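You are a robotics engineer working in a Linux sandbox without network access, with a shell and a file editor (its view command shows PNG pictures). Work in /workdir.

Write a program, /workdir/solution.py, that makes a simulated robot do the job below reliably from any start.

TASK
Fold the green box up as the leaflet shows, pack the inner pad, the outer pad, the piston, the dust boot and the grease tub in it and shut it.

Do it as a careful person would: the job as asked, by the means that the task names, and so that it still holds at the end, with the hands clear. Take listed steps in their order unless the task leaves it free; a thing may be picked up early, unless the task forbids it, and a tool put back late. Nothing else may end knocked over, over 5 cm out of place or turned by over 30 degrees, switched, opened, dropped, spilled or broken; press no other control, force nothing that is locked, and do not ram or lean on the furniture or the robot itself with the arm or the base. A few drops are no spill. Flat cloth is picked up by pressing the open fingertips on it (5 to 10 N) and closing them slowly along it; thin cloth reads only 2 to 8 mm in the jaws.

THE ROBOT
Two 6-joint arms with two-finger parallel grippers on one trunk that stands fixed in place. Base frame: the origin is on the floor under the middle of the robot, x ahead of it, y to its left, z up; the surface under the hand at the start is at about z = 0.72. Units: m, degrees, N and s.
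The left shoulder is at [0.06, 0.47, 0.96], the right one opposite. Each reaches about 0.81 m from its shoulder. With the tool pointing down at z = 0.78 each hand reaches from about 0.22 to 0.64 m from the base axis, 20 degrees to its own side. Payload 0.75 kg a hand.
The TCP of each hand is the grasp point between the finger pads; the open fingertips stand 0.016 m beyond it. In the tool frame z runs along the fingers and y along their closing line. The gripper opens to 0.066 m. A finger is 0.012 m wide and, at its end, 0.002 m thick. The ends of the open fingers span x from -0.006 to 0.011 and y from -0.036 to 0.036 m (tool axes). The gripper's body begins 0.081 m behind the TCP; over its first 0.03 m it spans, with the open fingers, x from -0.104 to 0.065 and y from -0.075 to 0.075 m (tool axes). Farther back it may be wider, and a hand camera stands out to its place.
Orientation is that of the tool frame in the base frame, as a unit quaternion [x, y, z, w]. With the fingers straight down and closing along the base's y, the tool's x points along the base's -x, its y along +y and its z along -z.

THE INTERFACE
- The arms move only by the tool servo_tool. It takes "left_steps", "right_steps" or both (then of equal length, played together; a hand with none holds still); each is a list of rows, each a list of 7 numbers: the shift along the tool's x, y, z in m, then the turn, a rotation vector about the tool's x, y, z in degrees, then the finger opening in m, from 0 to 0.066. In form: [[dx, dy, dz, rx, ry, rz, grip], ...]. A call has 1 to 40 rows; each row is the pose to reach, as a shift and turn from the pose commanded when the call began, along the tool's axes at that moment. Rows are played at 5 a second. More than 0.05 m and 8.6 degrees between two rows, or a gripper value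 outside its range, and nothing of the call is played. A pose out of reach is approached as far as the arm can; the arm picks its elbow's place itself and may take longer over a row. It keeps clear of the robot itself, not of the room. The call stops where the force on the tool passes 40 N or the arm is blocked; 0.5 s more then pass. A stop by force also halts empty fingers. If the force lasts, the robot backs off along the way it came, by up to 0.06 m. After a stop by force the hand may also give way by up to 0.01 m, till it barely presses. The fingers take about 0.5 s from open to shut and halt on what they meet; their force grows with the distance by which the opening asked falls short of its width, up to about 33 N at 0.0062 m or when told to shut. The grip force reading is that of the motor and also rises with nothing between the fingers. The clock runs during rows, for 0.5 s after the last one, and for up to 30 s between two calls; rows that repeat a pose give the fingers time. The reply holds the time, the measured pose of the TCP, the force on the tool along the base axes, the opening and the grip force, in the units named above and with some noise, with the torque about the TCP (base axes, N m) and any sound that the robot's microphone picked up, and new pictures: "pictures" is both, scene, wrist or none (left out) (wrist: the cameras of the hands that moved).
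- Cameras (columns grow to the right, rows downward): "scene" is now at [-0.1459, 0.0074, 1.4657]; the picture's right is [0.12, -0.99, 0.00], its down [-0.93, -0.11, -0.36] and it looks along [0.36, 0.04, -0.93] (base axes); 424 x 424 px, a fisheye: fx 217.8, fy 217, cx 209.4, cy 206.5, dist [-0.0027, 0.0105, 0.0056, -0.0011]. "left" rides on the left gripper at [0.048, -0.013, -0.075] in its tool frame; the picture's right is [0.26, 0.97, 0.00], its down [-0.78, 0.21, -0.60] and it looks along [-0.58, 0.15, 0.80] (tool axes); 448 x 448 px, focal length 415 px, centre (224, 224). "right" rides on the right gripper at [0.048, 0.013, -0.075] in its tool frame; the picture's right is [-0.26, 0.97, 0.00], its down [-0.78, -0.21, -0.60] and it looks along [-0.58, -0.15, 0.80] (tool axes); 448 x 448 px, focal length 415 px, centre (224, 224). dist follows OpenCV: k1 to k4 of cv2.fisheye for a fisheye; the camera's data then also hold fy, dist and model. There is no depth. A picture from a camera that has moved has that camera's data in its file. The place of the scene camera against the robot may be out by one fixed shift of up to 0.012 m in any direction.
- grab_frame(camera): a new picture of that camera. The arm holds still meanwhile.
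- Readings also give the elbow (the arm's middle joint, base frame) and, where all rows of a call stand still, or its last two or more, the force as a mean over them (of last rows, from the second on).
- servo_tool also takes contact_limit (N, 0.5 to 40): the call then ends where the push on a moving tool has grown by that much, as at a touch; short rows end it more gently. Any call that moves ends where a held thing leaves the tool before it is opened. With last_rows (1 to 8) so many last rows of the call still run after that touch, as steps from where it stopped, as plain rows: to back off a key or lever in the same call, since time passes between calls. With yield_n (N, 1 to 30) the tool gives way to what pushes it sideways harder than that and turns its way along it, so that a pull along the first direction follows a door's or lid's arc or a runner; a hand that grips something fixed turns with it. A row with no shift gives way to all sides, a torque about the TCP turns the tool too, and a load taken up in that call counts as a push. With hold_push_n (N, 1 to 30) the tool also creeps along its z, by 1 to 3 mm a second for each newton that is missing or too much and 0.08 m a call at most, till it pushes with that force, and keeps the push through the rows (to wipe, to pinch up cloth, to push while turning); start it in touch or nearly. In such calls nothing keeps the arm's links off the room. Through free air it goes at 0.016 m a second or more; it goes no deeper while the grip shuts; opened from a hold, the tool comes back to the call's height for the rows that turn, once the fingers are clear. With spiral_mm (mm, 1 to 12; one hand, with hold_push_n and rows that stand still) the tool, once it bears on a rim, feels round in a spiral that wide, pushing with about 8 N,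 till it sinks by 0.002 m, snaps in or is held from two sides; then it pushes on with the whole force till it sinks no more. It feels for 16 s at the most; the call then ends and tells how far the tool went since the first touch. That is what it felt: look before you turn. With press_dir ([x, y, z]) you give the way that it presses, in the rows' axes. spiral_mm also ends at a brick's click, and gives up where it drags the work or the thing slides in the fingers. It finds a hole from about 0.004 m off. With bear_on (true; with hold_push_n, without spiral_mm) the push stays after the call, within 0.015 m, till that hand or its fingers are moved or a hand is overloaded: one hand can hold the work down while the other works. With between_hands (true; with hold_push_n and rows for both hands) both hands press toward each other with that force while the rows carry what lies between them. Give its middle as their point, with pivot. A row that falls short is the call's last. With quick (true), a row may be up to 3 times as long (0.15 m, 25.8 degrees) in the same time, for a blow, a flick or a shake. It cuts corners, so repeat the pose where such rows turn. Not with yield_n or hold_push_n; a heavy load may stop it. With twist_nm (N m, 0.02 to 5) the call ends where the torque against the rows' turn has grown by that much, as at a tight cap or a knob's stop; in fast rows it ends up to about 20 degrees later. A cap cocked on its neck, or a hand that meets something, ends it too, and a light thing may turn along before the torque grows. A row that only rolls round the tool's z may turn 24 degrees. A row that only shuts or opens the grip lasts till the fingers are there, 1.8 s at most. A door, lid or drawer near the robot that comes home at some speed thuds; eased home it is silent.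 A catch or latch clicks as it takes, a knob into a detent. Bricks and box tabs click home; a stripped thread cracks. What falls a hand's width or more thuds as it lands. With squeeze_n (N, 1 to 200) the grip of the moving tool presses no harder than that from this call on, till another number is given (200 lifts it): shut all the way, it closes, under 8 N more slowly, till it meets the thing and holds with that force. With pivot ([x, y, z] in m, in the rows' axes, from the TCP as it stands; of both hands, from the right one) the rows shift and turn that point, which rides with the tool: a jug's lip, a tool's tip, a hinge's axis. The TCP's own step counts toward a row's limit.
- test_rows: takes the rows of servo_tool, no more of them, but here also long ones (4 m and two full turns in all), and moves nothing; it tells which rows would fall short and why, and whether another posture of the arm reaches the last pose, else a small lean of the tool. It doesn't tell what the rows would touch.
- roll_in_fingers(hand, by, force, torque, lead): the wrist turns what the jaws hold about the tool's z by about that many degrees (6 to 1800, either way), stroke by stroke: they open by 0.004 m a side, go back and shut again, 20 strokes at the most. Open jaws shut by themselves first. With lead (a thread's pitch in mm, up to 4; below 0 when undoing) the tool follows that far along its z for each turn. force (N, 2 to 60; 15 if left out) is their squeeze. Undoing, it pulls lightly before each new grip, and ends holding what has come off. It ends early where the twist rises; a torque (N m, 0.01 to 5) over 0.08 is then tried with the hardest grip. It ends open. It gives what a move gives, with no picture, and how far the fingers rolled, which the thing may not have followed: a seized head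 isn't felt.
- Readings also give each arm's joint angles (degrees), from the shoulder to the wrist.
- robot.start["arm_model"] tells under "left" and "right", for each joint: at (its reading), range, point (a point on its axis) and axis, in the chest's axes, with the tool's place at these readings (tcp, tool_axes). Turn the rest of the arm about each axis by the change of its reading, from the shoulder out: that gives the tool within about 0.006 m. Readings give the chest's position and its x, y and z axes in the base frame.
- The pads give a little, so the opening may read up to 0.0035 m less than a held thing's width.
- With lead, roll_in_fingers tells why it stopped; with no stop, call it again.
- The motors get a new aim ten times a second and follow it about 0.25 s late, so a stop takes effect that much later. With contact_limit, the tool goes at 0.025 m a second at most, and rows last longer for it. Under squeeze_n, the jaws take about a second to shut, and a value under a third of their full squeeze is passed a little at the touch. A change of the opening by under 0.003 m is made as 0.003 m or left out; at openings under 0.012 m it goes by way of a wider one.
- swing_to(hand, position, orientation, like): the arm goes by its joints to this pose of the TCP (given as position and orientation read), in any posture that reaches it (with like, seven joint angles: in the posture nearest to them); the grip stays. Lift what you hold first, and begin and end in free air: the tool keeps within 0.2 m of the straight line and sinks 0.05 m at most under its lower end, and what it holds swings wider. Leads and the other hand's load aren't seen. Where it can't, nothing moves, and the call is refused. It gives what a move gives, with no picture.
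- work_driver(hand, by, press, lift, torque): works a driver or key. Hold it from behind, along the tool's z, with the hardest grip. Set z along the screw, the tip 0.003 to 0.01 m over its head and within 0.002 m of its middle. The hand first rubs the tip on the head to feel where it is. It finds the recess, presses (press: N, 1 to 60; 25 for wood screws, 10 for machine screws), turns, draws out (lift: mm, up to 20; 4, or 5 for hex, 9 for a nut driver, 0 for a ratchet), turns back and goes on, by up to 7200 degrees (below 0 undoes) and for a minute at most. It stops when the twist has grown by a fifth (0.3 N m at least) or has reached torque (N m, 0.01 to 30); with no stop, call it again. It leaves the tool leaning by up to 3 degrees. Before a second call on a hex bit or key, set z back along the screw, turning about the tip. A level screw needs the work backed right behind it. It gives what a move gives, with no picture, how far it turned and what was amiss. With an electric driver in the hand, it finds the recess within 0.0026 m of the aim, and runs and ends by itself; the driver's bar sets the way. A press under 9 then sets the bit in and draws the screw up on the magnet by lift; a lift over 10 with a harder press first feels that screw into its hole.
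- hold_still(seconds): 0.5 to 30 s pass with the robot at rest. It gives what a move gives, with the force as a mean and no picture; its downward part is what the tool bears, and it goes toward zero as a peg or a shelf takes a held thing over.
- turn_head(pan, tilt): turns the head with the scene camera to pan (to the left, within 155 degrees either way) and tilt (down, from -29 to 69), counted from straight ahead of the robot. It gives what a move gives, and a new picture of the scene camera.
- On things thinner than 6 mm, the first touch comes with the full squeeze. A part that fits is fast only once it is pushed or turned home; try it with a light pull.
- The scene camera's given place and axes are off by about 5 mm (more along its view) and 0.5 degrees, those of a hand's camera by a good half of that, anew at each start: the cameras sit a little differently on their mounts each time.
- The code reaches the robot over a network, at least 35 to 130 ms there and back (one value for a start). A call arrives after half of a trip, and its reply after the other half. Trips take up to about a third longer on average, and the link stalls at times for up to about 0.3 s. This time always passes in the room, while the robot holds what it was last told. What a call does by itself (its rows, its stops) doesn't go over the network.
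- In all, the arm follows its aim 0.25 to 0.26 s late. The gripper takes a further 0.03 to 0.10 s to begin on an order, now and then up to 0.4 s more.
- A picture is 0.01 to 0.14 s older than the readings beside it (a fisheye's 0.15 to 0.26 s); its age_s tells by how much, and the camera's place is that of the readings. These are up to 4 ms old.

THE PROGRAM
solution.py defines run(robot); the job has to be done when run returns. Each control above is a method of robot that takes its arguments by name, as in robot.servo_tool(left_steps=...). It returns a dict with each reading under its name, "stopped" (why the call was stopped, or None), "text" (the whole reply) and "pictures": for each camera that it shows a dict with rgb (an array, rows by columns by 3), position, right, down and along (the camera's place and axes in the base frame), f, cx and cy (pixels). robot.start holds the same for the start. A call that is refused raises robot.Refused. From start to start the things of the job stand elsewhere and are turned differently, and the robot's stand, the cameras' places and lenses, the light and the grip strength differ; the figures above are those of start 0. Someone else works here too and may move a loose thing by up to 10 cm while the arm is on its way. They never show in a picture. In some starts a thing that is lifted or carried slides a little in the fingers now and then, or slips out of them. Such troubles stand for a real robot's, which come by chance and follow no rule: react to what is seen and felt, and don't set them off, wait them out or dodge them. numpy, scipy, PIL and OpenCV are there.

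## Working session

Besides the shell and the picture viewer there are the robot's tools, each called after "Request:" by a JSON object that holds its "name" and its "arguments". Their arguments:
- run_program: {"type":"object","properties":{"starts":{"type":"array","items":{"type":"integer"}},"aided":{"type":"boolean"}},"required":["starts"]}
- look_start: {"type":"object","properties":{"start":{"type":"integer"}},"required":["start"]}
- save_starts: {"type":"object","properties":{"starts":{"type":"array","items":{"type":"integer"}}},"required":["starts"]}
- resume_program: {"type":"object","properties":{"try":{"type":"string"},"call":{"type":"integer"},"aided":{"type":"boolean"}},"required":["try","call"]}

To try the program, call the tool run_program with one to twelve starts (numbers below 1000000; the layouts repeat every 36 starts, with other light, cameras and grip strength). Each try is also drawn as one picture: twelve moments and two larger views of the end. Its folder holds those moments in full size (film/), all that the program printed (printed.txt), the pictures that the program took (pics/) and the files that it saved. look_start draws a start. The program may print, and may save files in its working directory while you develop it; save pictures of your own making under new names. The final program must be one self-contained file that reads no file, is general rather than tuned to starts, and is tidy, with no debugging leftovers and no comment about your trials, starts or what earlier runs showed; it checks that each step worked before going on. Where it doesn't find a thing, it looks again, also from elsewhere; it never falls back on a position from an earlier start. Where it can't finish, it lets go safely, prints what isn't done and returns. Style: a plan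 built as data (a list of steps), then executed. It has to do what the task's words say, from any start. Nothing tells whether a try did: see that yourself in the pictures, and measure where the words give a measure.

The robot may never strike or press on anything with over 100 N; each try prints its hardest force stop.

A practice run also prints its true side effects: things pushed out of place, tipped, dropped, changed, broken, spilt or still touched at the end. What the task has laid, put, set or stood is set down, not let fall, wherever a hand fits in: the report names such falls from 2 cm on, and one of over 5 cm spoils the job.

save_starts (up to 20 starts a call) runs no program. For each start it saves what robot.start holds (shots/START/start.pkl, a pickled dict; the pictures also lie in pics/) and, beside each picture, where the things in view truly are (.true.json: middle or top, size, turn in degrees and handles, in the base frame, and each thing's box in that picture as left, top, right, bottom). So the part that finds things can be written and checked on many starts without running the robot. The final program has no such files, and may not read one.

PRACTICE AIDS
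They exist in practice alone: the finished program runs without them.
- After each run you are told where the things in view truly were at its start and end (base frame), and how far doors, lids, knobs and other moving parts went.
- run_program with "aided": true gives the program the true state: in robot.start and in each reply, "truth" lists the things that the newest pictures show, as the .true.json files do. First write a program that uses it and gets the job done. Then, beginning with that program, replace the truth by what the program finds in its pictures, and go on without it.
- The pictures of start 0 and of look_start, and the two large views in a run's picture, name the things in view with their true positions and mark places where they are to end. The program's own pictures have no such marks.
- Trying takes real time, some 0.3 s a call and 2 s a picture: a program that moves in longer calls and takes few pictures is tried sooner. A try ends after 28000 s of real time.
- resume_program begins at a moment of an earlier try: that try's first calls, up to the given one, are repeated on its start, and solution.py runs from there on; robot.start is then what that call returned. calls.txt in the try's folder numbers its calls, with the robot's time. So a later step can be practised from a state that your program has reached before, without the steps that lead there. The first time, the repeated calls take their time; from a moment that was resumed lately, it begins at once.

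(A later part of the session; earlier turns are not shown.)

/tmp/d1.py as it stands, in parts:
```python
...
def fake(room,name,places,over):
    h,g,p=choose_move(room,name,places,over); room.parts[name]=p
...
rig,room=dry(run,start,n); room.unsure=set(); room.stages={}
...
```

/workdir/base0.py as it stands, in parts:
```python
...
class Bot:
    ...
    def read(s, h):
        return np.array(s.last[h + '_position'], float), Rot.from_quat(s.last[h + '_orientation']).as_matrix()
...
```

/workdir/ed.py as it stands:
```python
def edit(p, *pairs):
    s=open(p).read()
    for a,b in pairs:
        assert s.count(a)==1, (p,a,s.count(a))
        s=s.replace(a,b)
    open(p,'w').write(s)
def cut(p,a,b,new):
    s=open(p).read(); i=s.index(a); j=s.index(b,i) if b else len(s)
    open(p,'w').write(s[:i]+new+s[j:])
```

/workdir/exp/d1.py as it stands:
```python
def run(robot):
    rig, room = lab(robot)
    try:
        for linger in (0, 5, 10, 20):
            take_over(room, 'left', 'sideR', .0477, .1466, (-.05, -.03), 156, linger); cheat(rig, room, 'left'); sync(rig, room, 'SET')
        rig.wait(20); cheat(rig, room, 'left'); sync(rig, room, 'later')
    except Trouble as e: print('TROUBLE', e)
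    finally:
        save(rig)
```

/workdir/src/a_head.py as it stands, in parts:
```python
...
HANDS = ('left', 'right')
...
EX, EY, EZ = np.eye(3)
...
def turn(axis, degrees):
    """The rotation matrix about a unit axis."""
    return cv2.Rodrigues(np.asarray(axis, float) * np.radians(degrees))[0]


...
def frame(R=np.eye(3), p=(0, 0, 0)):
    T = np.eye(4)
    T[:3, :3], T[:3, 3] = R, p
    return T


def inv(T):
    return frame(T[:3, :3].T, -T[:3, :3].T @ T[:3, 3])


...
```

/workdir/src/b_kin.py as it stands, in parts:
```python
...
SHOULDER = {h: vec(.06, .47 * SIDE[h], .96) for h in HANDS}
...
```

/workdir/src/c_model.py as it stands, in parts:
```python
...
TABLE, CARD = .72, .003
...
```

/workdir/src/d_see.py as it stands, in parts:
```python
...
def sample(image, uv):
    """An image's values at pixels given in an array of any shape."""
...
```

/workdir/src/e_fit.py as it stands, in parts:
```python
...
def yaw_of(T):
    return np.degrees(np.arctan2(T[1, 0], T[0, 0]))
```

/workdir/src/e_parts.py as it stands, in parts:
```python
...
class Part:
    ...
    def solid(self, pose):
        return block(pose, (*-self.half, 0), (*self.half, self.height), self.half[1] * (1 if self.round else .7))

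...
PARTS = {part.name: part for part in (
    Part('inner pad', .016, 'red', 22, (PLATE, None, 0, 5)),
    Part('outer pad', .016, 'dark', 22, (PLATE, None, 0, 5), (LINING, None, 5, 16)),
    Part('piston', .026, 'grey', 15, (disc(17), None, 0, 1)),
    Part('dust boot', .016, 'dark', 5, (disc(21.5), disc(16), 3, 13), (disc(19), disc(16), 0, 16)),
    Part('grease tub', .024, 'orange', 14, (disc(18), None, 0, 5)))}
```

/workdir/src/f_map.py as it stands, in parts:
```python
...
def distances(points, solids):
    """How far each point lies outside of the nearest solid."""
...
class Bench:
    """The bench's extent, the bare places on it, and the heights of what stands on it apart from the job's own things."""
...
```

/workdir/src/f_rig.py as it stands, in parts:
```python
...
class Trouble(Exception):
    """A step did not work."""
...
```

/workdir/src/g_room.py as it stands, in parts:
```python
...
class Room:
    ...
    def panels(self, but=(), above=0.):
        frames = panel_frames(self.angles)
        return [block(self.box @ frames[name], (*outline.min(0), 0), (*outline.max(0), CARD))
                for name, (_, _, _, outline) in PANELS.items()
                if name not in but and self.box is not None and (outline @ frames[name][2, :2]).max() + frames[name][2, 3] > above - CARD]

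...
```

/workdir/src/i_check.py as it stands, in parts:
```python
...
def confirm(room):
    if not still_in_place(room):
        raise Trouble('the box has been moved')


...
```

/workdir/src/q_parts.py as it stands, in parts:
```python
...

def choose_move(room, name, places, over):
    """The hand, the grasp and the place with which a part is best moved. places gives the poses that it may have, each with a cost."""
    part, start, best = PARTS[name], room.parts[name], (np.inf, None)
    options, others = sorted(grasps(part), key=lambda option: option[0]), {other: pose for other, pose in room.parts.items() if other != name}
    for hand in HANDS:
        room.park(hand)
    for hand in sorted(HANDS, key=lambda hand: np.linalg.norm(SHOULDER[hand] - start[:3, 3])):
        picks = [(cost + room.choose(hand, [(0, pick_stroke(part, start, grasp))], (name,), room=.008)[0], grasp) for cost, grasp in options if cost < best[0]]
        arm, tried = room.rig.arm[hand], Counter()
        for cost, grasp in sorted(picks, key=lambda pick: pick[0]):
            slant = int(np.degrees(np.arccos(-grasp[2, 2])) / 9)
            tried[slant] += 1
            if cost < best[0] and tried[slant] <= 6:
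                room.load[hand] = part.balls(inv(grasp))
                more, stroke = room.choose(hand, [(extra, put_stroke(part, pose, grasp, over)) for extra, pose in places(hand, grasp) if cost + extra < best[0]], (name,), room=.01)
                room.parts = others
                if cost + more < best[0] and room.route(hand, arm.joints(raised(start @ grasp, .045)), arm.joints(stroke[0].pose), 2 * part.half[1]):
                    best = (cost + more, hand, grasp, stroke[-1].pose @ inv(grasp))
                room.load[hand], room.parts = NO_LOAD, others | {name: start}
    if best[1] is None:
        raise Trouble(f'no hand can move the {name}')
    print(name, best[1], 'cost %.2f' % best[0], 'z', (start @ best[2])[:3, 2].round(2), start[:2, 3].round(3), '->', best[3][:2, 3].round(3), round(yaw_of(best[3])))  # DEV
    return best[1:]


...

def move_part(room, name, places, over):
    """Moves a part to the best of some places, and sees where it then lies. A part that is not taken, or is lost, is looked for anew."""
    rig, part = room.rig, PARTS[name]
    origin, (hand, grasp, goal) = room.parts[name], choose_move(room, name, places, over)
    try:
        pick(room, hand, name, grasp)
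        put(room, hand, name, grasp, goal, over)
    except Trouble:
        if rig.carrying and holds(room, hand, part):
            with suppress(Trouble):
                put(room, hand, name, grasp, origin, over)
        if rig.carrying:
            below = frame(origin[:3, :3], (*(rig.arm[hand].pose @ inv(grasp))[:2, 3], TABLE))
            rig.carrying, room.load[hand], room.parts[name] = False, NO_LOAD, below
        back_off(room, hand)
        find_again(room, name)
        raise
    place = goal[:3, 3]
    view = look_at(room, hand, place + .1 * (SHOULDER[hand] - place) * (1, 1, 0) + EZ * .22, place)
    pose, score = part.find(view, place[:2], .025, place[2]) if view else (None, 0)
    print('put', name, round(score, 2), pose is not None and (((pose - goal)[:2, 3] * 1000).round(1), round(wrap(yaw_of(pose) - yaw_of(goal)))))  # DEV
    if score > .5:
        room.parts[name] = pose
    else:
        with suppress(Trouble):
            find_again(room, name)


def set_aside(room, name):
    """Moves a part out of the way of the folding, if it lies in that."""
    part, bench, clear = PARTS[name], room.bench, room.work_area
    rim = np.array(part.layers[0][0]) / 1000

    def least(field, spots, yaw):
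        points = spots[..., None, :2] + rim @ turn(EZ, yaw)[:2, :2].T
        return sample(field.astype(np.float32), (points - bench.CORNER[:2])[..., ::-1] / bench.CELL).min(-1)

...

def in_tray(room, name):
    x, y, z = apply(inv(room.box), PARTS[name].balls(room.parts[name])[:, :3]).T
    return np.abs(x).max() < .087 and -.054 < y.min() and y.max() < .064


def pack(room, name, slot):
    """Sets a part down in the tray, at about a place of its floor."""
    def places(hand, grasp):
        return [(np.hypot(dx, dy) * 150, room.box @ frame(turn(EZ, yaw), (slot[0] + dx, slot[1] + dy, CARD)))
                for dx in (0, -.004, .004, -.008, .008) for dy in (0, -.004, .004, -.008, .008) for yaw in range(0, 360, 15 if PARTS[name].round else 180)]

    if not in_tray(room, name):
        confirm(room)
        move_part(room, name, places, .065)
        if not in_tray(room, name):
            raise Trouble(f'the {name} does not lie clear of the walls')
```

```bash
cd /workdir && cat src/g_room.py src/f_map.py; cat /tmp/d1.py
```

```text
# ---------------------------------------------------------------- keeping clear

def _hand_balls():
    """Balls that cover a hand, in its tool axes: x, y, z, radius, and the finger that each rides on."""
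    balls = [(x, y, -85, 15, 0) for x in (-10, 10) for y in range(-63, 64, 21)]
    balls += [(x, y, -79, 16, 0) for x in (33, 52) for y in (-18, 0, 18)]
    balls += [(x, 0, -114, 26, 0) for x in (-82, -56, -30)]
    balls += [(0, 0, z, radius, 0) for z, radius in ((-128, 42), (-163, 46), (-200, 44))]
    for s in (-1, 1):
        for up in (2, 8, 15, 23, 33, 45, 60):
            radius = 1.5 + .18 * up
            balls += [(x, s * (1 + .26 * up), 16 - up, radius, s) for x in (-2.5 - .36 * up + radius, 3, 8.2 + .3 * up - radius)]
    balls = np.array(balls, float)
    return balls[:, :3] / 1000, balls[:, 3] / 1000, balls[:, 4]


BALL_POINT, BALL_RADIUS, BALL_FINGER = _hand_balls()
ARM_SHARES = np.linspace(.12, 1, 8)[:, None]
RADII = np.r_[BALL_RADIUS, .056, .056, .053, .044, .04, .04, .04, .04]
ON_FINGER = np.r_[BALL_FINGER != 0, np.zeros(len(ARM_SHARES), bool)]
NO_LOAD = np.zeros((0, 4))


def arm_balls(arm, q, width):
    """The middles of the balls that cover a hand and its forearm."""
    _, points, _ = links(arm.hand, q)
    hand = apply(arm.true_pose(q), BALL_POINT + np.outer(BALL_FINGER, EY) * width / 2)
    return np.vstack([hand, points[3] + (points[2] - points[3]) * ARM_SHARES])


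class Way:
    """A point of a stroke: the tool's pose, the opening asked, the push, the length of a row on the way there,
    the opening expected, how many rows it stays, and where the box, with the other hand on it, has been slid to by then."""

    def __init__(self, pose, grip, force=(0, 0, 0), step=.025, width=None, wait=0, box=None):
        self.pose, self.grip, self.force, self.step, self.wait, self.box = pose, grip, np.asarray(force, float), step, wait, box
        self.width = grip if width is None else width


def raised(pose, height):
    return frame(p=EZ * height) @ pose


class Room:
    """What stands on the bench, and the motions that keep clear of it."""

    def __init__(self, rig):
        self.rig = rig
        rig.room = self  # DEV
        self.box, self.angles, self.unsure = None, {}, set()
        self.bench, self.parts, self.views = None, {}, []
        self.stages, self.work_area = {}, None
        self.load = {h: NO_LOAD for h in HANDS}

    def expect(self, **angles):
        """Notes where folds should be after some work; they are unsure until a picture has shown them."""
        self.angles.update(angles)
        self.unsure |= set(angles) - {name for first in angles for name in CHAIN.get(first, ())[1:]}

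    def panels(self, but=(), above=0.):
        frames = panel_frames(self.angles)
        return [block(self.box @ frames[name], (*outline.min(0), 0), (*outline.max(0), CARD))
                for name, (_, _, _, outline) in PANELS.items()
                if name not in but and self.box is not None and (outline @ frames[name][2, :2]).max() + frames[name][2, 3] > above - CARD]

    def gauge(self, hand, touch=None, beside=None):
        """A function that tells how clear a posture is. The fingers may meet the bench and what touch names.
        The other hand is where it stands now, or at the point beside."""
        arm, other = (self.rig.arm[h] for h in (hand, OTHER[hand]))
        others = arm_balls(other, other.joints(beside.pose), beside.width) if beside else arm_balls(other, other.q, other.width)
        fixed = [DECK] + [PARTS[name].solid(pose) for name, pose in self.parts.items() if name not in (touch or ())]
        for_body = [BENCH] + self.panels()
        for_fingers = for_body if touch is None else self.panels(touch, .008)
        load = self.load[hand]

        def clearance(q, width, box=None):
            balls = arm_balls(arm, q, width)
            gaps = np.minimum(distances(balls, fixed), self.bench.clearance(balls))
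            if box is not None:
                balls = apply(self.box @ inv(box), balls)
            gaps = np.minimum(gaps, (cdist(balls, others) - RADII).min(1) - .004) - RADII
            body = distances(balls[~ON_FINGER], for_body) - RADII[~ON_FINGER]
            fingers = distances(balls[ON_FINGER], for_fingers) - RADII[ON_FINGER]
            least = min(gaps.min(), body.min(), fingers.min())
            if len(load):
                held = apply(arm.true_pose(q), load[:, :3])
                least = min(least, (np.minimum(distances(held, fixed + for_fingers), self.bench.clearance(held)) - load[:, 3]).min())
            return least
        return clearance

    def choose(self, hand, options, touch=(), beside=None, room=.012):
        """The best of some strokes, each given with a cost of its own, as (cost, stroke); the stroke is None if none will do.
        A stroke is a list of points, or a tuple of such lists."""
        arm, clearance = self.rig.arm[hand], self.gauge(hand, touch, beside)
        best = (np.inf, None)
        for cost, stroke in sorted(options, key=lambda option: option[0]):
            if cost >= best[0]:
                break
            joints, free, ways = [None], np.inf, sum(stroke, []) if isinstance(stroke, tuple) else stroke
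            for way in ways:
                joints.append(arm.joints(way.pose, joints[-1]))
                free = min(free, slack(joints[-1]))
                if free < 3.5 or joints[-1][4] * joints[1][4] < 0 or way.force[2] < -6 and self.bench.support(apply(way.pose, TIP)) < .014:
                    break
            else:
                cost += 3 * max(0, 1 - free / 14) + abs(joints[1][5] - arm.goal[5]) / 1500
                gap = min(clearance(q, way.width, way.box) for q, way in zip(joints[1:], ways)) if cost < best[0] else 0
                cost += 5 * max(0, 1 - gap / room)
                if gap > .001 and cost < best[0]:
                    best = (cost, stroke)
                    self.note = f'cost {cost:.2f} slack {free:.0f} gap {gap * 1000:.0f} q {joints[1].round()}'  # DEV
        return best

    def pair(self, holder, holds, held, jobs):
        """The hold that goes best with the other hand's jobs, each given as (options, touch). Gives (cost of all, hold)."""
        costs = sorted((self.choose(holder, [option], held) for option in holds), key=lambda pair: pair[0])
        best = (np.inf, None)
        for cost, stroke in costs[:16]:
            for options, touch in jobs:
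                if cost < best[0]:
                    cost += self.choose(OTHER[holder], options, touch, stroke[-1])[0]
            if cost < best[0]:
                best = (cost, stroke)
        return best

    def best(self, hand, options, touch, what):
        stroke = self.choose(hand, options, touch)[1]
        if stroke is None:
            raise Trouble(f'the {hand} hand cannot get at the {what}')
        print(what, hand, (stroke[0][0] if isinstance(stroke, tuple) else stroke[0]).pose[:3, 2].round(2), self.note)  # DEV
        return stroke

    def route(self, hand, start, end, width):
        """Postures that lead through free air from one to another; None if there is no such way."""
        arm, clearance = self.rig.arm[hand], self.gauge(hand)
        ends = min(clearance(q, width) for q in (start, end))

        def lifted(q, height):
            return arm.joints(frame(p=(0, SIDE[hand] * height[1], height[0])) @ arm.true_pose(q), q)

        def worst(route):
            legs = [a + (b - a) * s for a, b in zip(route, route[1:]) for s in np.linspace(0, 1, 3 + int(np.abs(b - a).max() / 5))]
            return min(clearance(q, width) for q in legs)

        def routes():
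            yield [start, end]
            for via in ([], *([np.r_[arm.joints(pose)[:5], (start[5] + end[5]) / 2]] for pose in (PARK[hand], DRAWN_IN[hand]))):
                for height in ((.04, 0), (.06, .05), (.1, .02), (.1, .1), (.16, .08), (.14, .18)):
                    yield [start, lifted(start, height), *via, lifted(end, height), end]

        best = (-np.inf, None)
        for route in routes():
            if min(map(slack, route[1:])) > 1:
                best = max(best, (worst(route), route), key=lambda pair: pair[0])
                if best[0] > min(.02, ends - .001):
                    break
        return best[1] if best[0] >= min(.003, ends - .002) else None

    def travel(self, hand, goal, grip=None):
        """Takes a hand through free air to a pose."""
        arm = self.rig.arm[hand]
        if arm.astray:
            self.rig.swing(hand, raised(arm.read, .01), arm.q)
        grip = arm.grip if grip is None else grip
        route, rows = self.route(hand, arm.goal, arm.joints(goal), max(grip, arm.width)), []
        if route is None:
            raise Trouble(f'the {hand} hand finds no free way')
        for q in route[1:]:
            rows += self.rig.track(hand, self.rig.sweep(hand, q), grip, after=rows)
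        if not self.rig.send({hand: rows}):
            raise Trouble(f'the {hand} hand was stopped on its way')

    def park(self, hand):
        if self.rig.arm[hand].astray or np.linalg.norm(self.rig.arm[hand].aim - PARK[hand]) > .01:
            self.travel(hand, PARK[hand])


# ---------------------------------------------------------------- a map of the bench
# Where a ray ends on bare bench, nothing stands in its way. What no such ray has passed through is taken as solid,
# up to a height not much over its width.

def block(pose, low, high, radius=0.):
    """A solid between two corners, in the axes of a pose; its edges along z are rounded with a radius."""
    low, high = np.asarray(low, float), np.asarray(high, float)
    return inv(pose @ frame(p=(low + high) / 2)), (high - low) / 2 - (radius, radius, 0), radius


def distances(points, solids):
    """How far each point lies outside of the nearest solid."""
    if not solids:
        return np.full(len(points), 1.)

    def joined(a, b):
        return np.hypot(np.maximum(a, 0), np.maximum(b, 0)) + np.minimum(np.maximum(a, b), 0)

    if len(points) * len(solids) > 3e5 and len(solids) > 1:
        return np.minimum(distances(points, solids[::2]), distances(points, solids[1::2]))
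    T, half, radius = (np.array(column) for column in zip(*solids))
    x, y, z = np.moveaxis(np.abs(points @ T[:, :3, :3].transpose(0, 2, 1) + T[:, None, :3, 3]) - half[:, None], 2, 0)
    return joined(joined(x, y) - radius[:, None], z).min(0)


DECK = block(np.eye(4), (-.5, -.8, TABLE + .02), (.183, .8, .836))
BENCH = block(np.eye(4), (0, -1, 0), (1.2, 1, TABLE))


def blank_solids(pose):
    return [block(pose, (*outline.min(0), 0), (*outline.max(0), CARD)) for _, _, _, outline in PANELS.values()]


class Bench:
    """The bench's extent, the bare places on it, and the heights of what stands on it apart from the job's own things."""
    CORNER, CELL, SHAPE = vec(.1, -.8, TABLE), .006, (130, 260, 50)

    def __init__(self, views, own):
        self.places = self.CORNER + self.CELL * np.moveaxis(np.indices((*self.SHAPE[:2], 1)), 0, -1)[:, :, 0]
        masks = [self.bare_pixels(view, own) for view in views]

        def shows(view, mask, points):
            P = apply(inv(view.pose), points)
            uv = view.pixels(P)
            return view.inside(uv, 0) & (P[..., 2] > .03) & (sample(mask.astype(np.float32), uv) > .9)

        def opened(mask, size):
            return cv2.morphologyEx(mask.astype(np.uint8), cv2.MORPH_OPEN, np.ones((size, size)))

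        bare, seen = (np.any([shows(view, pair[k], self.places) for view, pair in zip(views, masks)], 0) for k in (0, 1))
        patches = ndimage.label(opened(bare, 6))[0]
        largest = (patches == np.bincount(patches.ravel())[1:].argmax() + 1).astype(np.uint8)
        self.top = cv2.fillConvexPoly(np.zeros_like(largest), cv2.convexHull(cv2.findNonZero(largest)), 1) > 0
        self.bare = self.top & (bare | (distances(self.places.reshape(-1, 3), own) < .008).reshape(bare.shape))
        standing = opened(seen & ndimage.binary_erosion(self.top, iterations=3, border_value=1) & ~self.bare, 2) > 0
        columns = self.places[standing][:, None] + np.outer(np.arange(self.SHAPE[2]), EZ * self.CELL)
        solid = np.zeros(self.SHAPE, bool)
        solid[standing] = ~np.any([shows(view, pair[0] | (tones(view)['blue'] > .5), columns) for view, pair in zip(views, masks)], 0)
        solid[standing, :2] = True
        solid = ndimage.binary_propagation(solid & (np.arange(self.SHAPE[2]) == 0), mask=solid)
        things, count = ndimage.label(standing)
        widths = 2 * ndimage.maximum(ndimage.distance_transform_edt(standing), things, np.arange(count + 1))
        solid &= np.arange(self.SHAPE[2]) < (1.3 * widths + 3)[things][:, :, None]
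        solid = np.logical_or.accumulate(solid[:, :, ::-1], 2)[:, :, ::-1]
        self.heights = solid.sum(2) * self.CELL
        self.field = (ndimage.distance_transform_edt(~solid) - .5) * self.CELL
        self.inland = ndimage.distance_transform_edt(self.top) * self.CELL

    @staticmethod
    def bare_pixels(view, own):
        """Which pixels show bare bench, a long strip of tape or the flat blank, and which show the bench's level at all and not the robot."""
        uv = np.moveaxis(np.indices(view.light.shape[::-1], np.float32), 0, -1).transpose(1, 0, 2)
        known = (view.hidden < .5) & (np.maximum(*(-view.onto(uv, z)[..., 0] for z in (.836, .8))) < -.19)
        wood = tones(view)['wood'] > .5
        count, strips = cv2.connectedComponents((tones(view)['yellow'] >= .5).astype(np.uint8))
        for k in np.flatnonzero(np.bincount(strips.ravel())[1:] > 30) + 1:
            sides = cv2.minAreaRect(view.onto(uv[strips == k], TABLE)[:, :2].astype(np.float32))[1]
            wood[strips == k] = max(sides) > 2.5 * min(sides)
        green = view.share > .15
        wood[green] = distances(view.onto(uv[green], TABLE), own) < .008
        size = 3 if view.dist is not None else 7
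        return cv2.morphologyEx((wood & known).astype(np.uint8), cv2.MORPH_OPEN, np.ones((size, size))) > 0, known

    def clearance(self, points):
        """How far each point is from what stands on the bench."""
        return ndimage.map_coordinates(self.field, ((points - self.CORNER) / self.CELL).T, order=1, mode='nearest')

    def support(self, point):
        """How far a place is from the bench's edge."""
        return ndimage.map_coordinates(self.inland, ((point - self.CORNER) / self.CELL)[:2, None], order=1)[0]


import sys; sys.path.insert(0,'/workdir')
import dev; from dev import *
import time
def fake(room,name,places,over):
    h,g,p=choose_move(room,name,places,over); room.parts[name]=p
def insp(room,hand,worked=(),near=()):
    room.unsure|=set(worked)
    for n in room.unsure:
        for m in CHAIN.get(n,(n,)): room.angles.setdefault(m,0.)
    loose = loose_folds(room)
    frames = panel_frames(room.angles); t=time.time()
    target = apply(room.box, np.mean([apply(frames[name], (*PANELS[name][3].mean(0), 0)) for name in near or worked or ('floor',)], 0))
    if 'back' in worked or len(sys.argv)>3:
        o=viewpoints(room,hand,target,loose,worked); room.rig.look=lambda c:1; ok=look_from(room,hand,o); print('   inspect',worked,len(o),ok,room.note[:28],(room.rig.arm[hand].aim@CAMERA[hand])[:3,2].round(2),'%.1fs'%(time.time()-t))
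    room.unsure=set()
    if room.angles.get('top')==80: room.rig.clicks=2
dev.move_part=fake; dev.confirm=lambda r:None; dev.inspect=insp; dev.still_in_place=lambda r:True
run,start=int(sys.argv[1]),int(sys.argv[2])
n=min(e['n'] for e in load(run,start) if 'reply' in e and e['state'] and pickle.loads(e['state']).get('step',2)>=2 and len(pickle.loads(e['state'])['parts'])==5)
rig,room=dry(run,start,n); room.unsure=set(); room.stages={}
class R: Refused=KeyboardInterrupt; n=0
rig.robot=R
t=time.time(); print(carry_out(room,2), rig.rows//5, time.time()-t)
```

```bash
cd /workdir && cat dev.py | head -150; cat exp/devkit.py
```

```text
import glob,os,sys,pickle,json
_here=os.path.dirname(os.path.abspath(__file__))
for _f in sorted(glob.glob(_here+'/src/[a-y]_*.py')): exec(compile(open(_f).read(),_f,'exec'))
np.set_printoptions(precision=3,suppress=True,linewidth=170)
exec(open(_here+'/exp/devkit.py').read())
def load(run,start="*"): return pickle.load(open(sorted(glob.glob(f"{_here}/runs/{int(run):03d}_start{start}"))[0]+"/log.pkl","rb"))
def sheet(ims,cols,path='v/a.png',scale=1.):
    ims=[cv2.resize(i,None,fx=scale,fy=scale,interpolation=cv2.INTER_CUBIC if scale>1 else cv2.INTER_AREA) for i in ims]
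    H=max(i.shape[0] for i in ims); W=max(i.shape[1] for i in ims); rows=-(-len(ims)//cols)
    g=np.zeros((H*rows,W*cols,3),np.uint8)
    for k,i in enumerate(ims): g[k//cols*H:k//cols*H+i.shape[0],k%cols*W:k%cols*W+i.shape[1]]=i
    cv2.imwrite(path,g[...,::-1])
def gam(i,g=.6): return (255*(i/255.)**g).astype(np.uint8)
def draw(view,C,B,angles={},scale=1):
    im=cv2.resize(gam(np.clip(view.rgb,0,255),.75),None,fx=scale,fy=scale,interpolation=cv2.INTER_CUBIC)
    panel,P,uv,n=visible_rim(view,inv(C)@B,panel_frames(angles))
    for (u,v) in (uv+.5)*scale-.5: cv2.circle(im,(int(round(u)),int(round(v))),1,(255,0,255),-1)
    return im
def view_of(e):
    v=View(e['pic'],e['pose']); v.hidden=np.unpackbits(e['hidden'])[:v.light.size].reshape(v.light.shape).astype(np.float32); v.hand=e['snap']; v.q=e['q']; return v
def arm_of(e,h):
    a=Arm(h); vars(a).update(e['arms'][h]); return a
def box_of(e):
    s=pickle.loads(e['state']); return s['box'] if isinstance(s,dict) else s
def tips(run,h,lo=0,hi=999):
    for e in load(run):
        if 'reply' in e and lo<=e['n']<=hi and e['state'] and box_of(e) is not None:
            a=arm_of(e,h); B=box_of(e); T=inv(B)@a.pose
            print(e['n'],*[(apply(T,TIP+EY*s*a.width/2)*1000).round(1) for s in (-1,1)],'z',T[:3,2].round(2),'F',(B[:3,:3].T@a.force).round(),'g',e['reply'][h+'_grasp_force'],'w',round(a.width*1000,1),'ask',round(a.grip*1000,1))
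def dry(run,start,n=9999):
    A=load(run,start); e=[e for e in A if 'reply' in e and e['n']<=n][-1]
    rig=Rig.__new__(Rig); rig.arm={h:arm_of(e,h) for h in HANDS}; rig.log=[]; rig.carrying=False; rig.clicks=e.get('clicks',0); rig.reply=e['reply']; rig.rows=0; rig.trace=[]; rig.scene_error=e['scene_error']
    def send(tracks,**o):
        rig.rows+=max(map(len,tracks.values()))+3
        for h,t in tracks.items():
            a=rig.arm[h]; a.command,a.grip=t[-1]; a.q=a.goal; a.width=a.grip
        return True
    rig.send=send; rig.look=lambda c:None; rig.wait=lambda s:setattr(rig,"rows",rig.rows+5*s); room=Room(rig); vars(room).update(pickle.loads(e['state'])); room.bench=unpack_bench(A[-1]['bench'])
    return rig,room
def sync(*a): pass
_base={}
def fresh(box,angles,src=(65,0),parts=False):
    if src not in _base: _base[src]=dry(*src)
    rig,room=_base[src]; room.box=frame(turn(EZ,box[2]),(box[0],box[1],TABLE)); room.angles=dict(angles)
    if not parts: room.parts={}
    for h,a in rig.arm.items(): a.q=a.goal=a.joints(PARK[h]); a.command=PARK[h]; a.grip=a.width=0.
    return rig,room
def trial(box,angles,f,src=(65,0)):
    import io,contextlib,re
    rig,room=fresh(box,angles,src); o=io.StringIO()
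    with contextlib.redirect_stdout(o):
        try: r=f(room)
        except Trouble as e: r=np.inf
    if r is None: r=sum(map(float,re.findall(r'cost (\S+)',o.getvalue())))
    return '  -  ' if r>99 else '%5.1f'%r
def table(title,angles,fs,xs=(.36,.38,.40,.42),ys=(-.02,.02,.06,.1,.14,.18),yaw=0,src=(65,0)):
    print(title,'yaw',yaw,'| y',ys)
    for x in xs: print('%.2f'%x,' | '.join(''.join(trial((x,y,yaw),angles,f,src) for y in ys) for f in fs),flush=True)
def map_picture(b,k=3):
    im=cv2.applyColorMap(np.clip(b.heights*255/.16,0,255).astype(np.uint8),cv2.COLORMAP_JET)[...,::-1].copy()
    im[b.heights==0]=(90,90,90); im[b.bare]=(230,210,170); im[~b.top]=0
    im=cv2.resize(im[::-1,::-1],None,fx=k,fy=k,interpolation=cv2.INTER_NEAREST)
    for y in np.arange(-.7,.7,.1): im[::6,int((.757-y)/.006*k)]=255 if abs(y)>.01 else (255,0,255)
    for x in np.arange(.2,.8,.1): im[int((.877-x)/.006*k),::6]=255
    return im
def why(room,hand,stroke,touch):
    arm,other=room.rig.arm[hand],room.rig.arm[OTHER[hand]]; js=[None]
    for w in stroke: js.append(arm.joints(w.pose,js[-1]))
    js=js[1:]; s=[slack(q) for q in js]; k=int(np.argmin(s)); out='slack %.0f@%d %s'%(s[k],k,None if js[k] is None else js[k].round())
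    others=arm_balls(other,other.q,other.width); G={}
    for k,(q,w) in enumerate(zip(js,stroke)):
        if q is None: continue
        b=arm_balls(arm,q,w.width)
        g=dict(deck=distances(b,[DECK])-RADII,things=room.bench.clearance(b)-RADII,other=(np.linalg.norm(b[:,None]-others,axis=2)-RADII).min(1)-.004-RADII,
               body=(distances(b,[BENCH]+room.panels())-RADII)[~ON_FINGER],fing=(distances(b,room.panels(touch))-RADII)[ON_FINGER])
        for n,v in g.items(): G[n]=min(G.get(n,(9,0)),(v.min(),k))
    return out+' '+' '.join('%s %.0f@%d'%(n,v*1000,k) for n,(v,k) in G.items() if v<.012)
def shot(s):
    d=pickle.load(open(f'{_here}/shots/{s}/start.pkl','rb')); T={}
    for f in glob.glob(f'{_here}/shots/{s}/pics/*.true.json'):
        T.update({t['name']:t for t in json.load(open(f))['things']})
    V={}
    for c,p in d['pictures'].items():
        v=V[c]=View(p); v.hand=c
        if c!='scene': v.hidden=finger_mask(v,CAMERA[c],WIDE,14)
    return V,T
def snaps(run,s='*'):
    L=load(run,s); E=[e for e in L if 'snap' in e]; last=[e for e in L if 'reply' in e][-1]; T={}; V=[]
    for e in E:
        v=view_of(e); v.truth={t['name']:t for t in e['truth'] or []}; T.update(v.truth)
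        if e['snap']!='scene':
            a=arm_of(last,e['snap']); v.pose=a.true_pose(e['q'])@a.mount
        V.append(v)
    return V,T
def rectify(v,c,half,z,cell=.001,yaw=0):
    g=np.arange(-half,half,cell); x,y=np.meshgrid(g,g); R=turn(EZ,yaw)
    P=np.stack([x,y,0*x],-1)@R.T+(c[0],c[1],z)
    return np.clip(sample(v.rgb,v.project(P)),0,255).astype(np.uint8)
import pickle, base64, zlib
class Counted:
    def __init__(s, robot, n=0): s.r, s.n, s.start, s.Refused = robot, n, robot.start, robot.Refused
    def __getattr__(s, k):
        f = getattr(s.r, k)
        def g(*a, **kw):
            s.n += 1
            return f(*a, **kw)
        return g
SHORT = {'left side': 'sideL', 'right side': 'sideR', 'front wall': 'front', 'wall top': 'top', 'inner wall': 'inner', 'back wall': 'back', 'lid': 'lid', 'lid flap': 'flap',
         'left front ear': 'fearL', 'right front ear': 'fearR', 'left back ear': 'bearL', 'right back ear': 'bearR', 'left lid wing': 'wingL', 'right lid wing': 'wingR'}
def truth_of(truth):
    A, B = {}, None
    for t in truth or []:
        if 'now' in t and t['name'][10:] in SHORT: A[SHORT[t['name'][10:]]] = t['now']
        if t['name'] == 'green box': B = t
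    return A, B
SHOWN = {}
def say(rig, tag, hand=None, box=None):
    A, B = truth_of(rig.reply.get('truth'))
    s = f'{rig.robot.n} {tag:10s}'
    if hand:
        a = rig.arm[hand]; tip = apply(inv(box) @ a.pose, TIP) * 1000; aim = apply(inv(box) @ a.aim, TIP) * 1000
        s += ' tip %.0f %.0f %.1f miss %.1f %.1f %.1f' % (*tip, *(tip - aim)) + ' F %.0f %.0f %.0f' % tuple(box[:3, :3].T @ a.force) + ' w %.1f g %.0f' % (a.width * 1000, rig.reply[hand + '_grasp_force'])
    s += " | " + " ".join(f"{k} {v:.1f}" for k, v in sorted(A.items()) if abs(v - SHOWN.get(k, 0)) > .45); SHOWN.update({k: v for k, v in A.items() if abs(v - SHOWN.get(k, 0)) > .45})
    if B: s += ' | %.0f %.0f %.0f y%.0f t%.0f' % (*np.array(B['centre']) * 1000, B['yaw'], B['tilt'])
    for k in rig.reply:
        if 'sound' in k or 'hear' in k or k != 'text' and 'click' in str(rig.reply[k])[:200]: s += f' {k}={rig.reply[k]}'
    print(s)
def dump_state(rig):
    room = getattr(rig, 'room', None)
    if room is None: return None
    return pickle.dumps({k: v for k, v in vars(room).items() if k not in ('rig', 'bench', 'views', 'note', 'work_area')})
def pack_bench(b): return dict(top=b.top, bare=b.bare, heights=np.round(b.heights / b.CELL).astype(np.uint8))
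def unpack_bench(d):
    b = Bench.__new__(Bench); b.top, b.bare, b.heights = d['top'], d['bare'], d['heights'] * Bench.CELL
    b.places = b.CORNER + b.CELL * np.moveaxis(np.indices((*b.SHAPE[:2], 1)), 0, -1)[:, :, 0]
    b.field = (ndimage.distance_transform_edt(np.arange(b.SHAPE[2]) >= d['heights'][..., None]) - .5) * b.CELL
    b.inland = ndimage.distance_transform_edt(b.top) * b.CELL
    return b
def lab(robot):
    if RESUME is None:
        rig = Rig(Counted(robot)); return rig, Room(rig)
    ds = [pickle.loads(zlib.decompress(base64.b64decode(r))) for r in RESUME]
    d = min(ds, key=lambda d: abs(d['time'] - robot.start['time']) + 100 * sum(np.abs(d['arms'][h]['read'][:3, 3] - robot.start[h + '_position']).sum() for h in HANDS))
    rig = Rig(Counted(robot, d['n'])); room = Room(rig)
    for h, a in rig.arm.items(): vars(a).update(d['arms'][h])
    rig.scene_error = d['scene_error']; rig.clicks = d['clicks']; vars(room).update(d['state']); room.bench = unpack_bench(d['bench'])
    return rig, room
def save(rig):
    if getattr(rig.room, 'bench', None): rig.log.append(dict(bench=pack_bench(rig.room.bench)))
    pickle.dump(rig.log, open('log.pkl', 'wb'))
def sync(rig, room, tag='', hand=None): say(rig, tag, hand, room.box)
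def truth_pose(truth, angles):
    A, B = truth_of(truth); F = panel_frames({**angles, **A}); a, b = [], []
    for t in truth or []:
        n = 'floor' if t['name'] == 'green box' else SHORT.get(t['name'][10:]) if 'now' in t else None
        if n and n[:4] != 'wing':
            o = PANELS[n][3]; a.append(apply(F[n], (*(o.min(0) + o.max(0)) / 2, CARD / 2))[:2]); b.append(t['centre'][:2])
    if len(a) < 3: return None
    a, b = np.array(a), np.array(b); u, v = a - a.mean(0), b - b.mean(0)
    R = turn(EZ, np.degrees(np.arctan2((u[:, 0] * v[:, 1] - u[:, 1] * v[:, 0]).sum(), (u * v).sum())))
    return frame(R, (*(b.mean(0) - R[:2, :2] @ a.mean(0)), TABLE))
def note_fit(room, fit, shown):
    truth = room.rig.log[-1].get('truth'); A = truth_of(truth)[0]
    d = inv(room.box) @ fit.pose; T = truth_pose(truth, fit.angles); e = None if T is None else inv(T) @ fit.pose
    print(room.rig.robot.n, ' fit %d %.2f' % (fit.count, fit.share), 'moved %.0f %.0f %.1f' % (*d[:2, 3] * 1000, yaw_of(d)), '' if e is None else 'err %.0f %.0f %.1f' % (*e[:2, 3] * 1000, yaw_of(e)),
          ' '.join('%s %.0f(%.0f)%s' % (n, fit.angles[n], A.get(n, -99), '' if n in shown else '?') for n in FOLDS if n in room.unsure), '|',
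          ' '.join('%s %.0f(%.0f)' % (n, a, A[n]) for n, a in fit.angles.items() if n in A and n not in room.unsure and abs(a - A[n]) > 3.5))
```

```bash
cd /workdir && python3 - <<'P'
from ed import *
edit('src/q_parts.py',
('''def choose_move(room, name, places, over):
    """The hand, the grasp and the place with which a part is best moved. places gives the poses that it may have, each with a cost."""
    part, start, best = PARTS[name], room.parts[name], (np.inf, None)
''','''def choose_move(room, name, places, over, limit=np.inf):
    """The cheapest move of a part under a limit, as (cost, (hand, grasp, goal, over)), or (limit, None).
    places gives the poses that the part may get, each with a cost; over is the height from which it is set down."""
    part, start, best = PARTS[name], room.parts[name], (limit, None)
'''),
('''best = (cost + more, hand, grasp, stroke[-1].pose @ inv(grasp))''','''best = (cost + more, (hand, grasp, stroke[-1].pose @ inv(grasp), over))'''),
('''    if best[1] is None:
        raise Trouble(f'no hand can move the {name}')
    print(name, best[1], 'cost %.2f' % best[0], 'z', (start @ best[2])[:3, 2].round(2), start[:2, 3].round(3), '->', best[3][:2, 3].round(3), round(yaw_of(best[3])))  # DEV
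    return best[1:]
''','''    if best[1]: print(name, best[1][0], 'cost %.2f' % best[0], 'z', (start @ best[1][1])[:3, 2].round(2), start[:2, 3].round(3), '->', best[1][2][:2, 3].round(3), round(yaw_of(best[1][2])))  # DEV
    return best
'''),
('''def move_part(room, name, places, over):
    """Moves a part to the best of some places, and sees where it then lies. A part that is not taken, or is lost, is looked for anew."""
    rig, part = room.rig, PARTS[name]
    origin, (hand, grasp, goal) = room.parts[name], choose_move(room, name, places, over)
''','''def move_part(room, name, move):
    """Moves a part, and sees where it then lies. A part that is not taken, or is lost, is looked for anew."""
    if move is None:
        raise Trouble(f'no hand can move the {name}')
    rig, part, origin, (hand, grasp, goal, over) = room.rig, PARTS[name], room.parts[name], move
'''))
cut('src/q_parts.py','def set_aside(room, name):','def in_tray(room, name):','''def least_under(room, name, field, spots, yaw):
    """The least value of a map of the bench along the rim of a part, if that lay at some spots."""
    points = spots[..., None, :2] + np.array(PARTS[name].layers[0][0]) / 1000 @ turn(EZ, yaw)[:2, :2].T
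    return sample(field.astype(np.float32), (points - Bench.CORNER[:2])[..., ::-1] / Bench.CELL).min(-1)


def move_to_bench(room, name, clear, limit=np.inf):
    """The best move of a part to a free place within easy reach. clear maps how far the bench is from what else must stay free."""
    part, bench = PARTS[name], room.bench
    others = distances(bench.places.reshape(-1, 3), [PARTS[other].solid(pose) for other, pose in room.parts.items() if other != name])
    bare = ndimage.distance_transform_edt(bench.bare & (bench.places[..., 0] > .2)) * bench.CELL
    free = np.min([clear - .014, others.reshape(clear.shape) - .004, bare], 0)
    spots, start = bench.places[::2, ::2][free[::2, ::2] > .03], room.parts[name][:3, 3]
    yaws = range(0, 360, 30 if part.round else 15)
    spare = np.array([least_under(room, name, free, spots, yaw) for yaw in yaws])

    def places(hand):
        reach = np.linalg.norm((spots - SHOULDER[hand])[:, :2], axis=1)
        costs = 2 * np.linalg.norm(spots - start, axis=1) + 15 * np.maximum(0, reach - .53) + 50 * np.maximum(0, .028 - spare)
        costs[spare < .016] = np.inf
        return [(costs[j, k], frame(turn(EZ, yaws[j]), spots[k])) for j in range(len(yaws)) for k in np.argsort(costs[j])[:150:5]]

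    return choose_move(room, name, {hand: places(hand) for hand in HANDS}, .045, limit)[1]


def set_aside(room, name):
    """Moves a part out of the way of the folding, if it lies in that."""
    def in_the_way():
        return least_under(room, name, room.work_area, room.parts[name][:3, 3], yaw_of(room.parts[name])) < .022

    if in_the_way():
        move_part(room, name, move_to_bench(room, name, room.work_area))
        if in_the_way():
            raise Trouble(f'the {name} is still in the way')


''')
cut('src/q_parts.py','def pack(room, name, slot):',None,'') if False else None
s=open('src/q_parts.py').read()
i=s.index('def pack(room, name, slot):')
s=s[:i]+'''def pack(room, name, slot):
    """Sets a part down in the tray, at about a place of its floor. A part that lies awkwardly far is first brought nearer."""
    if in_tray(room, name):
        return
    confirm(room)
    places = dict.fromkeys(HANDS, [
        (np.hypot(dx, dy) * 150, room.box @ frame(turn(EZ, yaw), (slot[0] + dx, slot[1] + dy, CARD)))
        for dx in (0, -.004, .004, -.008, .008) for dy in (0, -.004, .004, -.008, .008) for yaw in range(0, 360, 15 if PARTS[name].round else 180)])
    cost, move = choose_move(room, name, places, .065)
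    if cost > 4.5:
        clear = distances(room.bench.places.reshape(-1, 3), room.panels()).reshape(room.bench.top.shape) - .02
        nearer = move_to_bench(room, name, clear, cost - 1.2)
        if nearer and np.linalg.norm((nearer[2] - room.parts[name])[:3, 3]) > .04 or move is None:
            move_part(room, name, nearer)
            move = choose_move(room, name, places, .065)[1]
    move_part(room, name, move)
    if not in_tray(room, name):
        raise Trouble(f'the {name} does not lie clear of the walls')


'''
s=s.replace("for extra, pose in places(hand, grasp) if","for extra, pose in places[hand] if").replace("places gives the poses that the part may get, each with a cost;","places gives for each hand the poses that the part may get, each with a cost;")
open('src/q_parts.py','w').write(s)
d=open('/tmp/d1.py').read()
d=d.replace('''def fake(room,name,places,over):
    h,g,p=choose_move(room,name,places,over); room.parts[name]=p''','''def fake(room,name,move):
    if move is None: raise Trouble('no hand can move '+name)
    room.parts[name]=move[2]''')
open('/tmp/d1.py','w').write(d)
P
cp /tmp/d1.py tools_d1.py
(python3 /tmp/d1.py 70 2 > /tmp/o2.txt 2>&1 &) ; timeout 570 python3 /tmp/d1.py 70 21 > /tmp/o21.txt 2>&1; sleep 5; for f in /tmp/o2.txt /tmp/o21.txt; do grep -v "^== " $f | grep -E "stage|pad|piston|boot|tub|: |^[0-9]+ [0-9]" | cut -c1-150; echo; done
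```

```text
stage side [0.36 0.11] cost 4.5
stage ears [0.417 0.06 ] cost 4.5
stage front [0.32 0.06] cost 4.5
stage wings [ 0.397 -0.095] cost 4.5
stage lid [ 0.34 -0.01] cost 4.5
inner pad right cost 0.49 z [ 0.  0. -1.] [ 0.438 -0.103] -> [ 0.556 -0.284] -45
outer pad left cost 4.79 z [ 0.09 -0.06 -0.99] [0.475 0.025] -> [0.268 0.556] -105
piston right cost 0.86 z [ 0.  0. -1.] [ 0.342 -0.025] -> [ 0.484 -0.236] -30
slide {'left': [0.0, 0.0], 'right': [0.0, 0.0]}
slide {'left': [0.0, 0.0], 'right': [0.0, 0.0]}
slide {'left': [0.0, 0.0], 'right': [0.0, 0.0]}
slide {'left': [0.0, 0.0], 'right': [0.0, 0.0]}
slide {'left': [0.0, 0.0], 'right': [0.0, 0.0]}
inner pad right cost 1.87 z [ 0.  0. -1.] [ 0.556 -0.284] -> [ 0.297 -0.024] 0
outer pad left cost 6.95 z [-0.01  0.36 -0.93] [0.268 0.556] -> [0.308 0.034] 0
outer pad left cost 3.60 z [-0.05  0.19 -0.98] [0.268 0.556] -> [0.268 0.556] -90
piston right cost 0.85 z [-0.15 -0.09 -0.98] [ 0.484 -0.236] -> [ 0.409 -0.002] 135
dust boot left cost 5.14 z [ 0.45 -0.12 -0.88] [0.627 0.189] -> [ 0.369 -0.028] 0
dust boot left cost 2.23 z [ 0.45 -0.12 -0.88] [0.627 0.189] -> [0.532 0.232] 60
dust boot left cost 4.31 z [ 0.17  0.3  -0.94] [0.532 0.232] -> [ 0.369 -0.028] -15
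grease tub left cost 9.86 z [ 0.47 -0.35 -0.81] [0.657 0.108] -> [0.374 0.024] 15
grease tub left cost 5.09 z [ 0.46 -0.46 -0.75] [0.657 0.108] -> [0.52  0.208] 60
grease tub left cost 4.43 z [-0.15 -0.09 -0.98] [0.52  0.208] -> [0.374 0.028] -135
26 697.0 124.12284278869629
```

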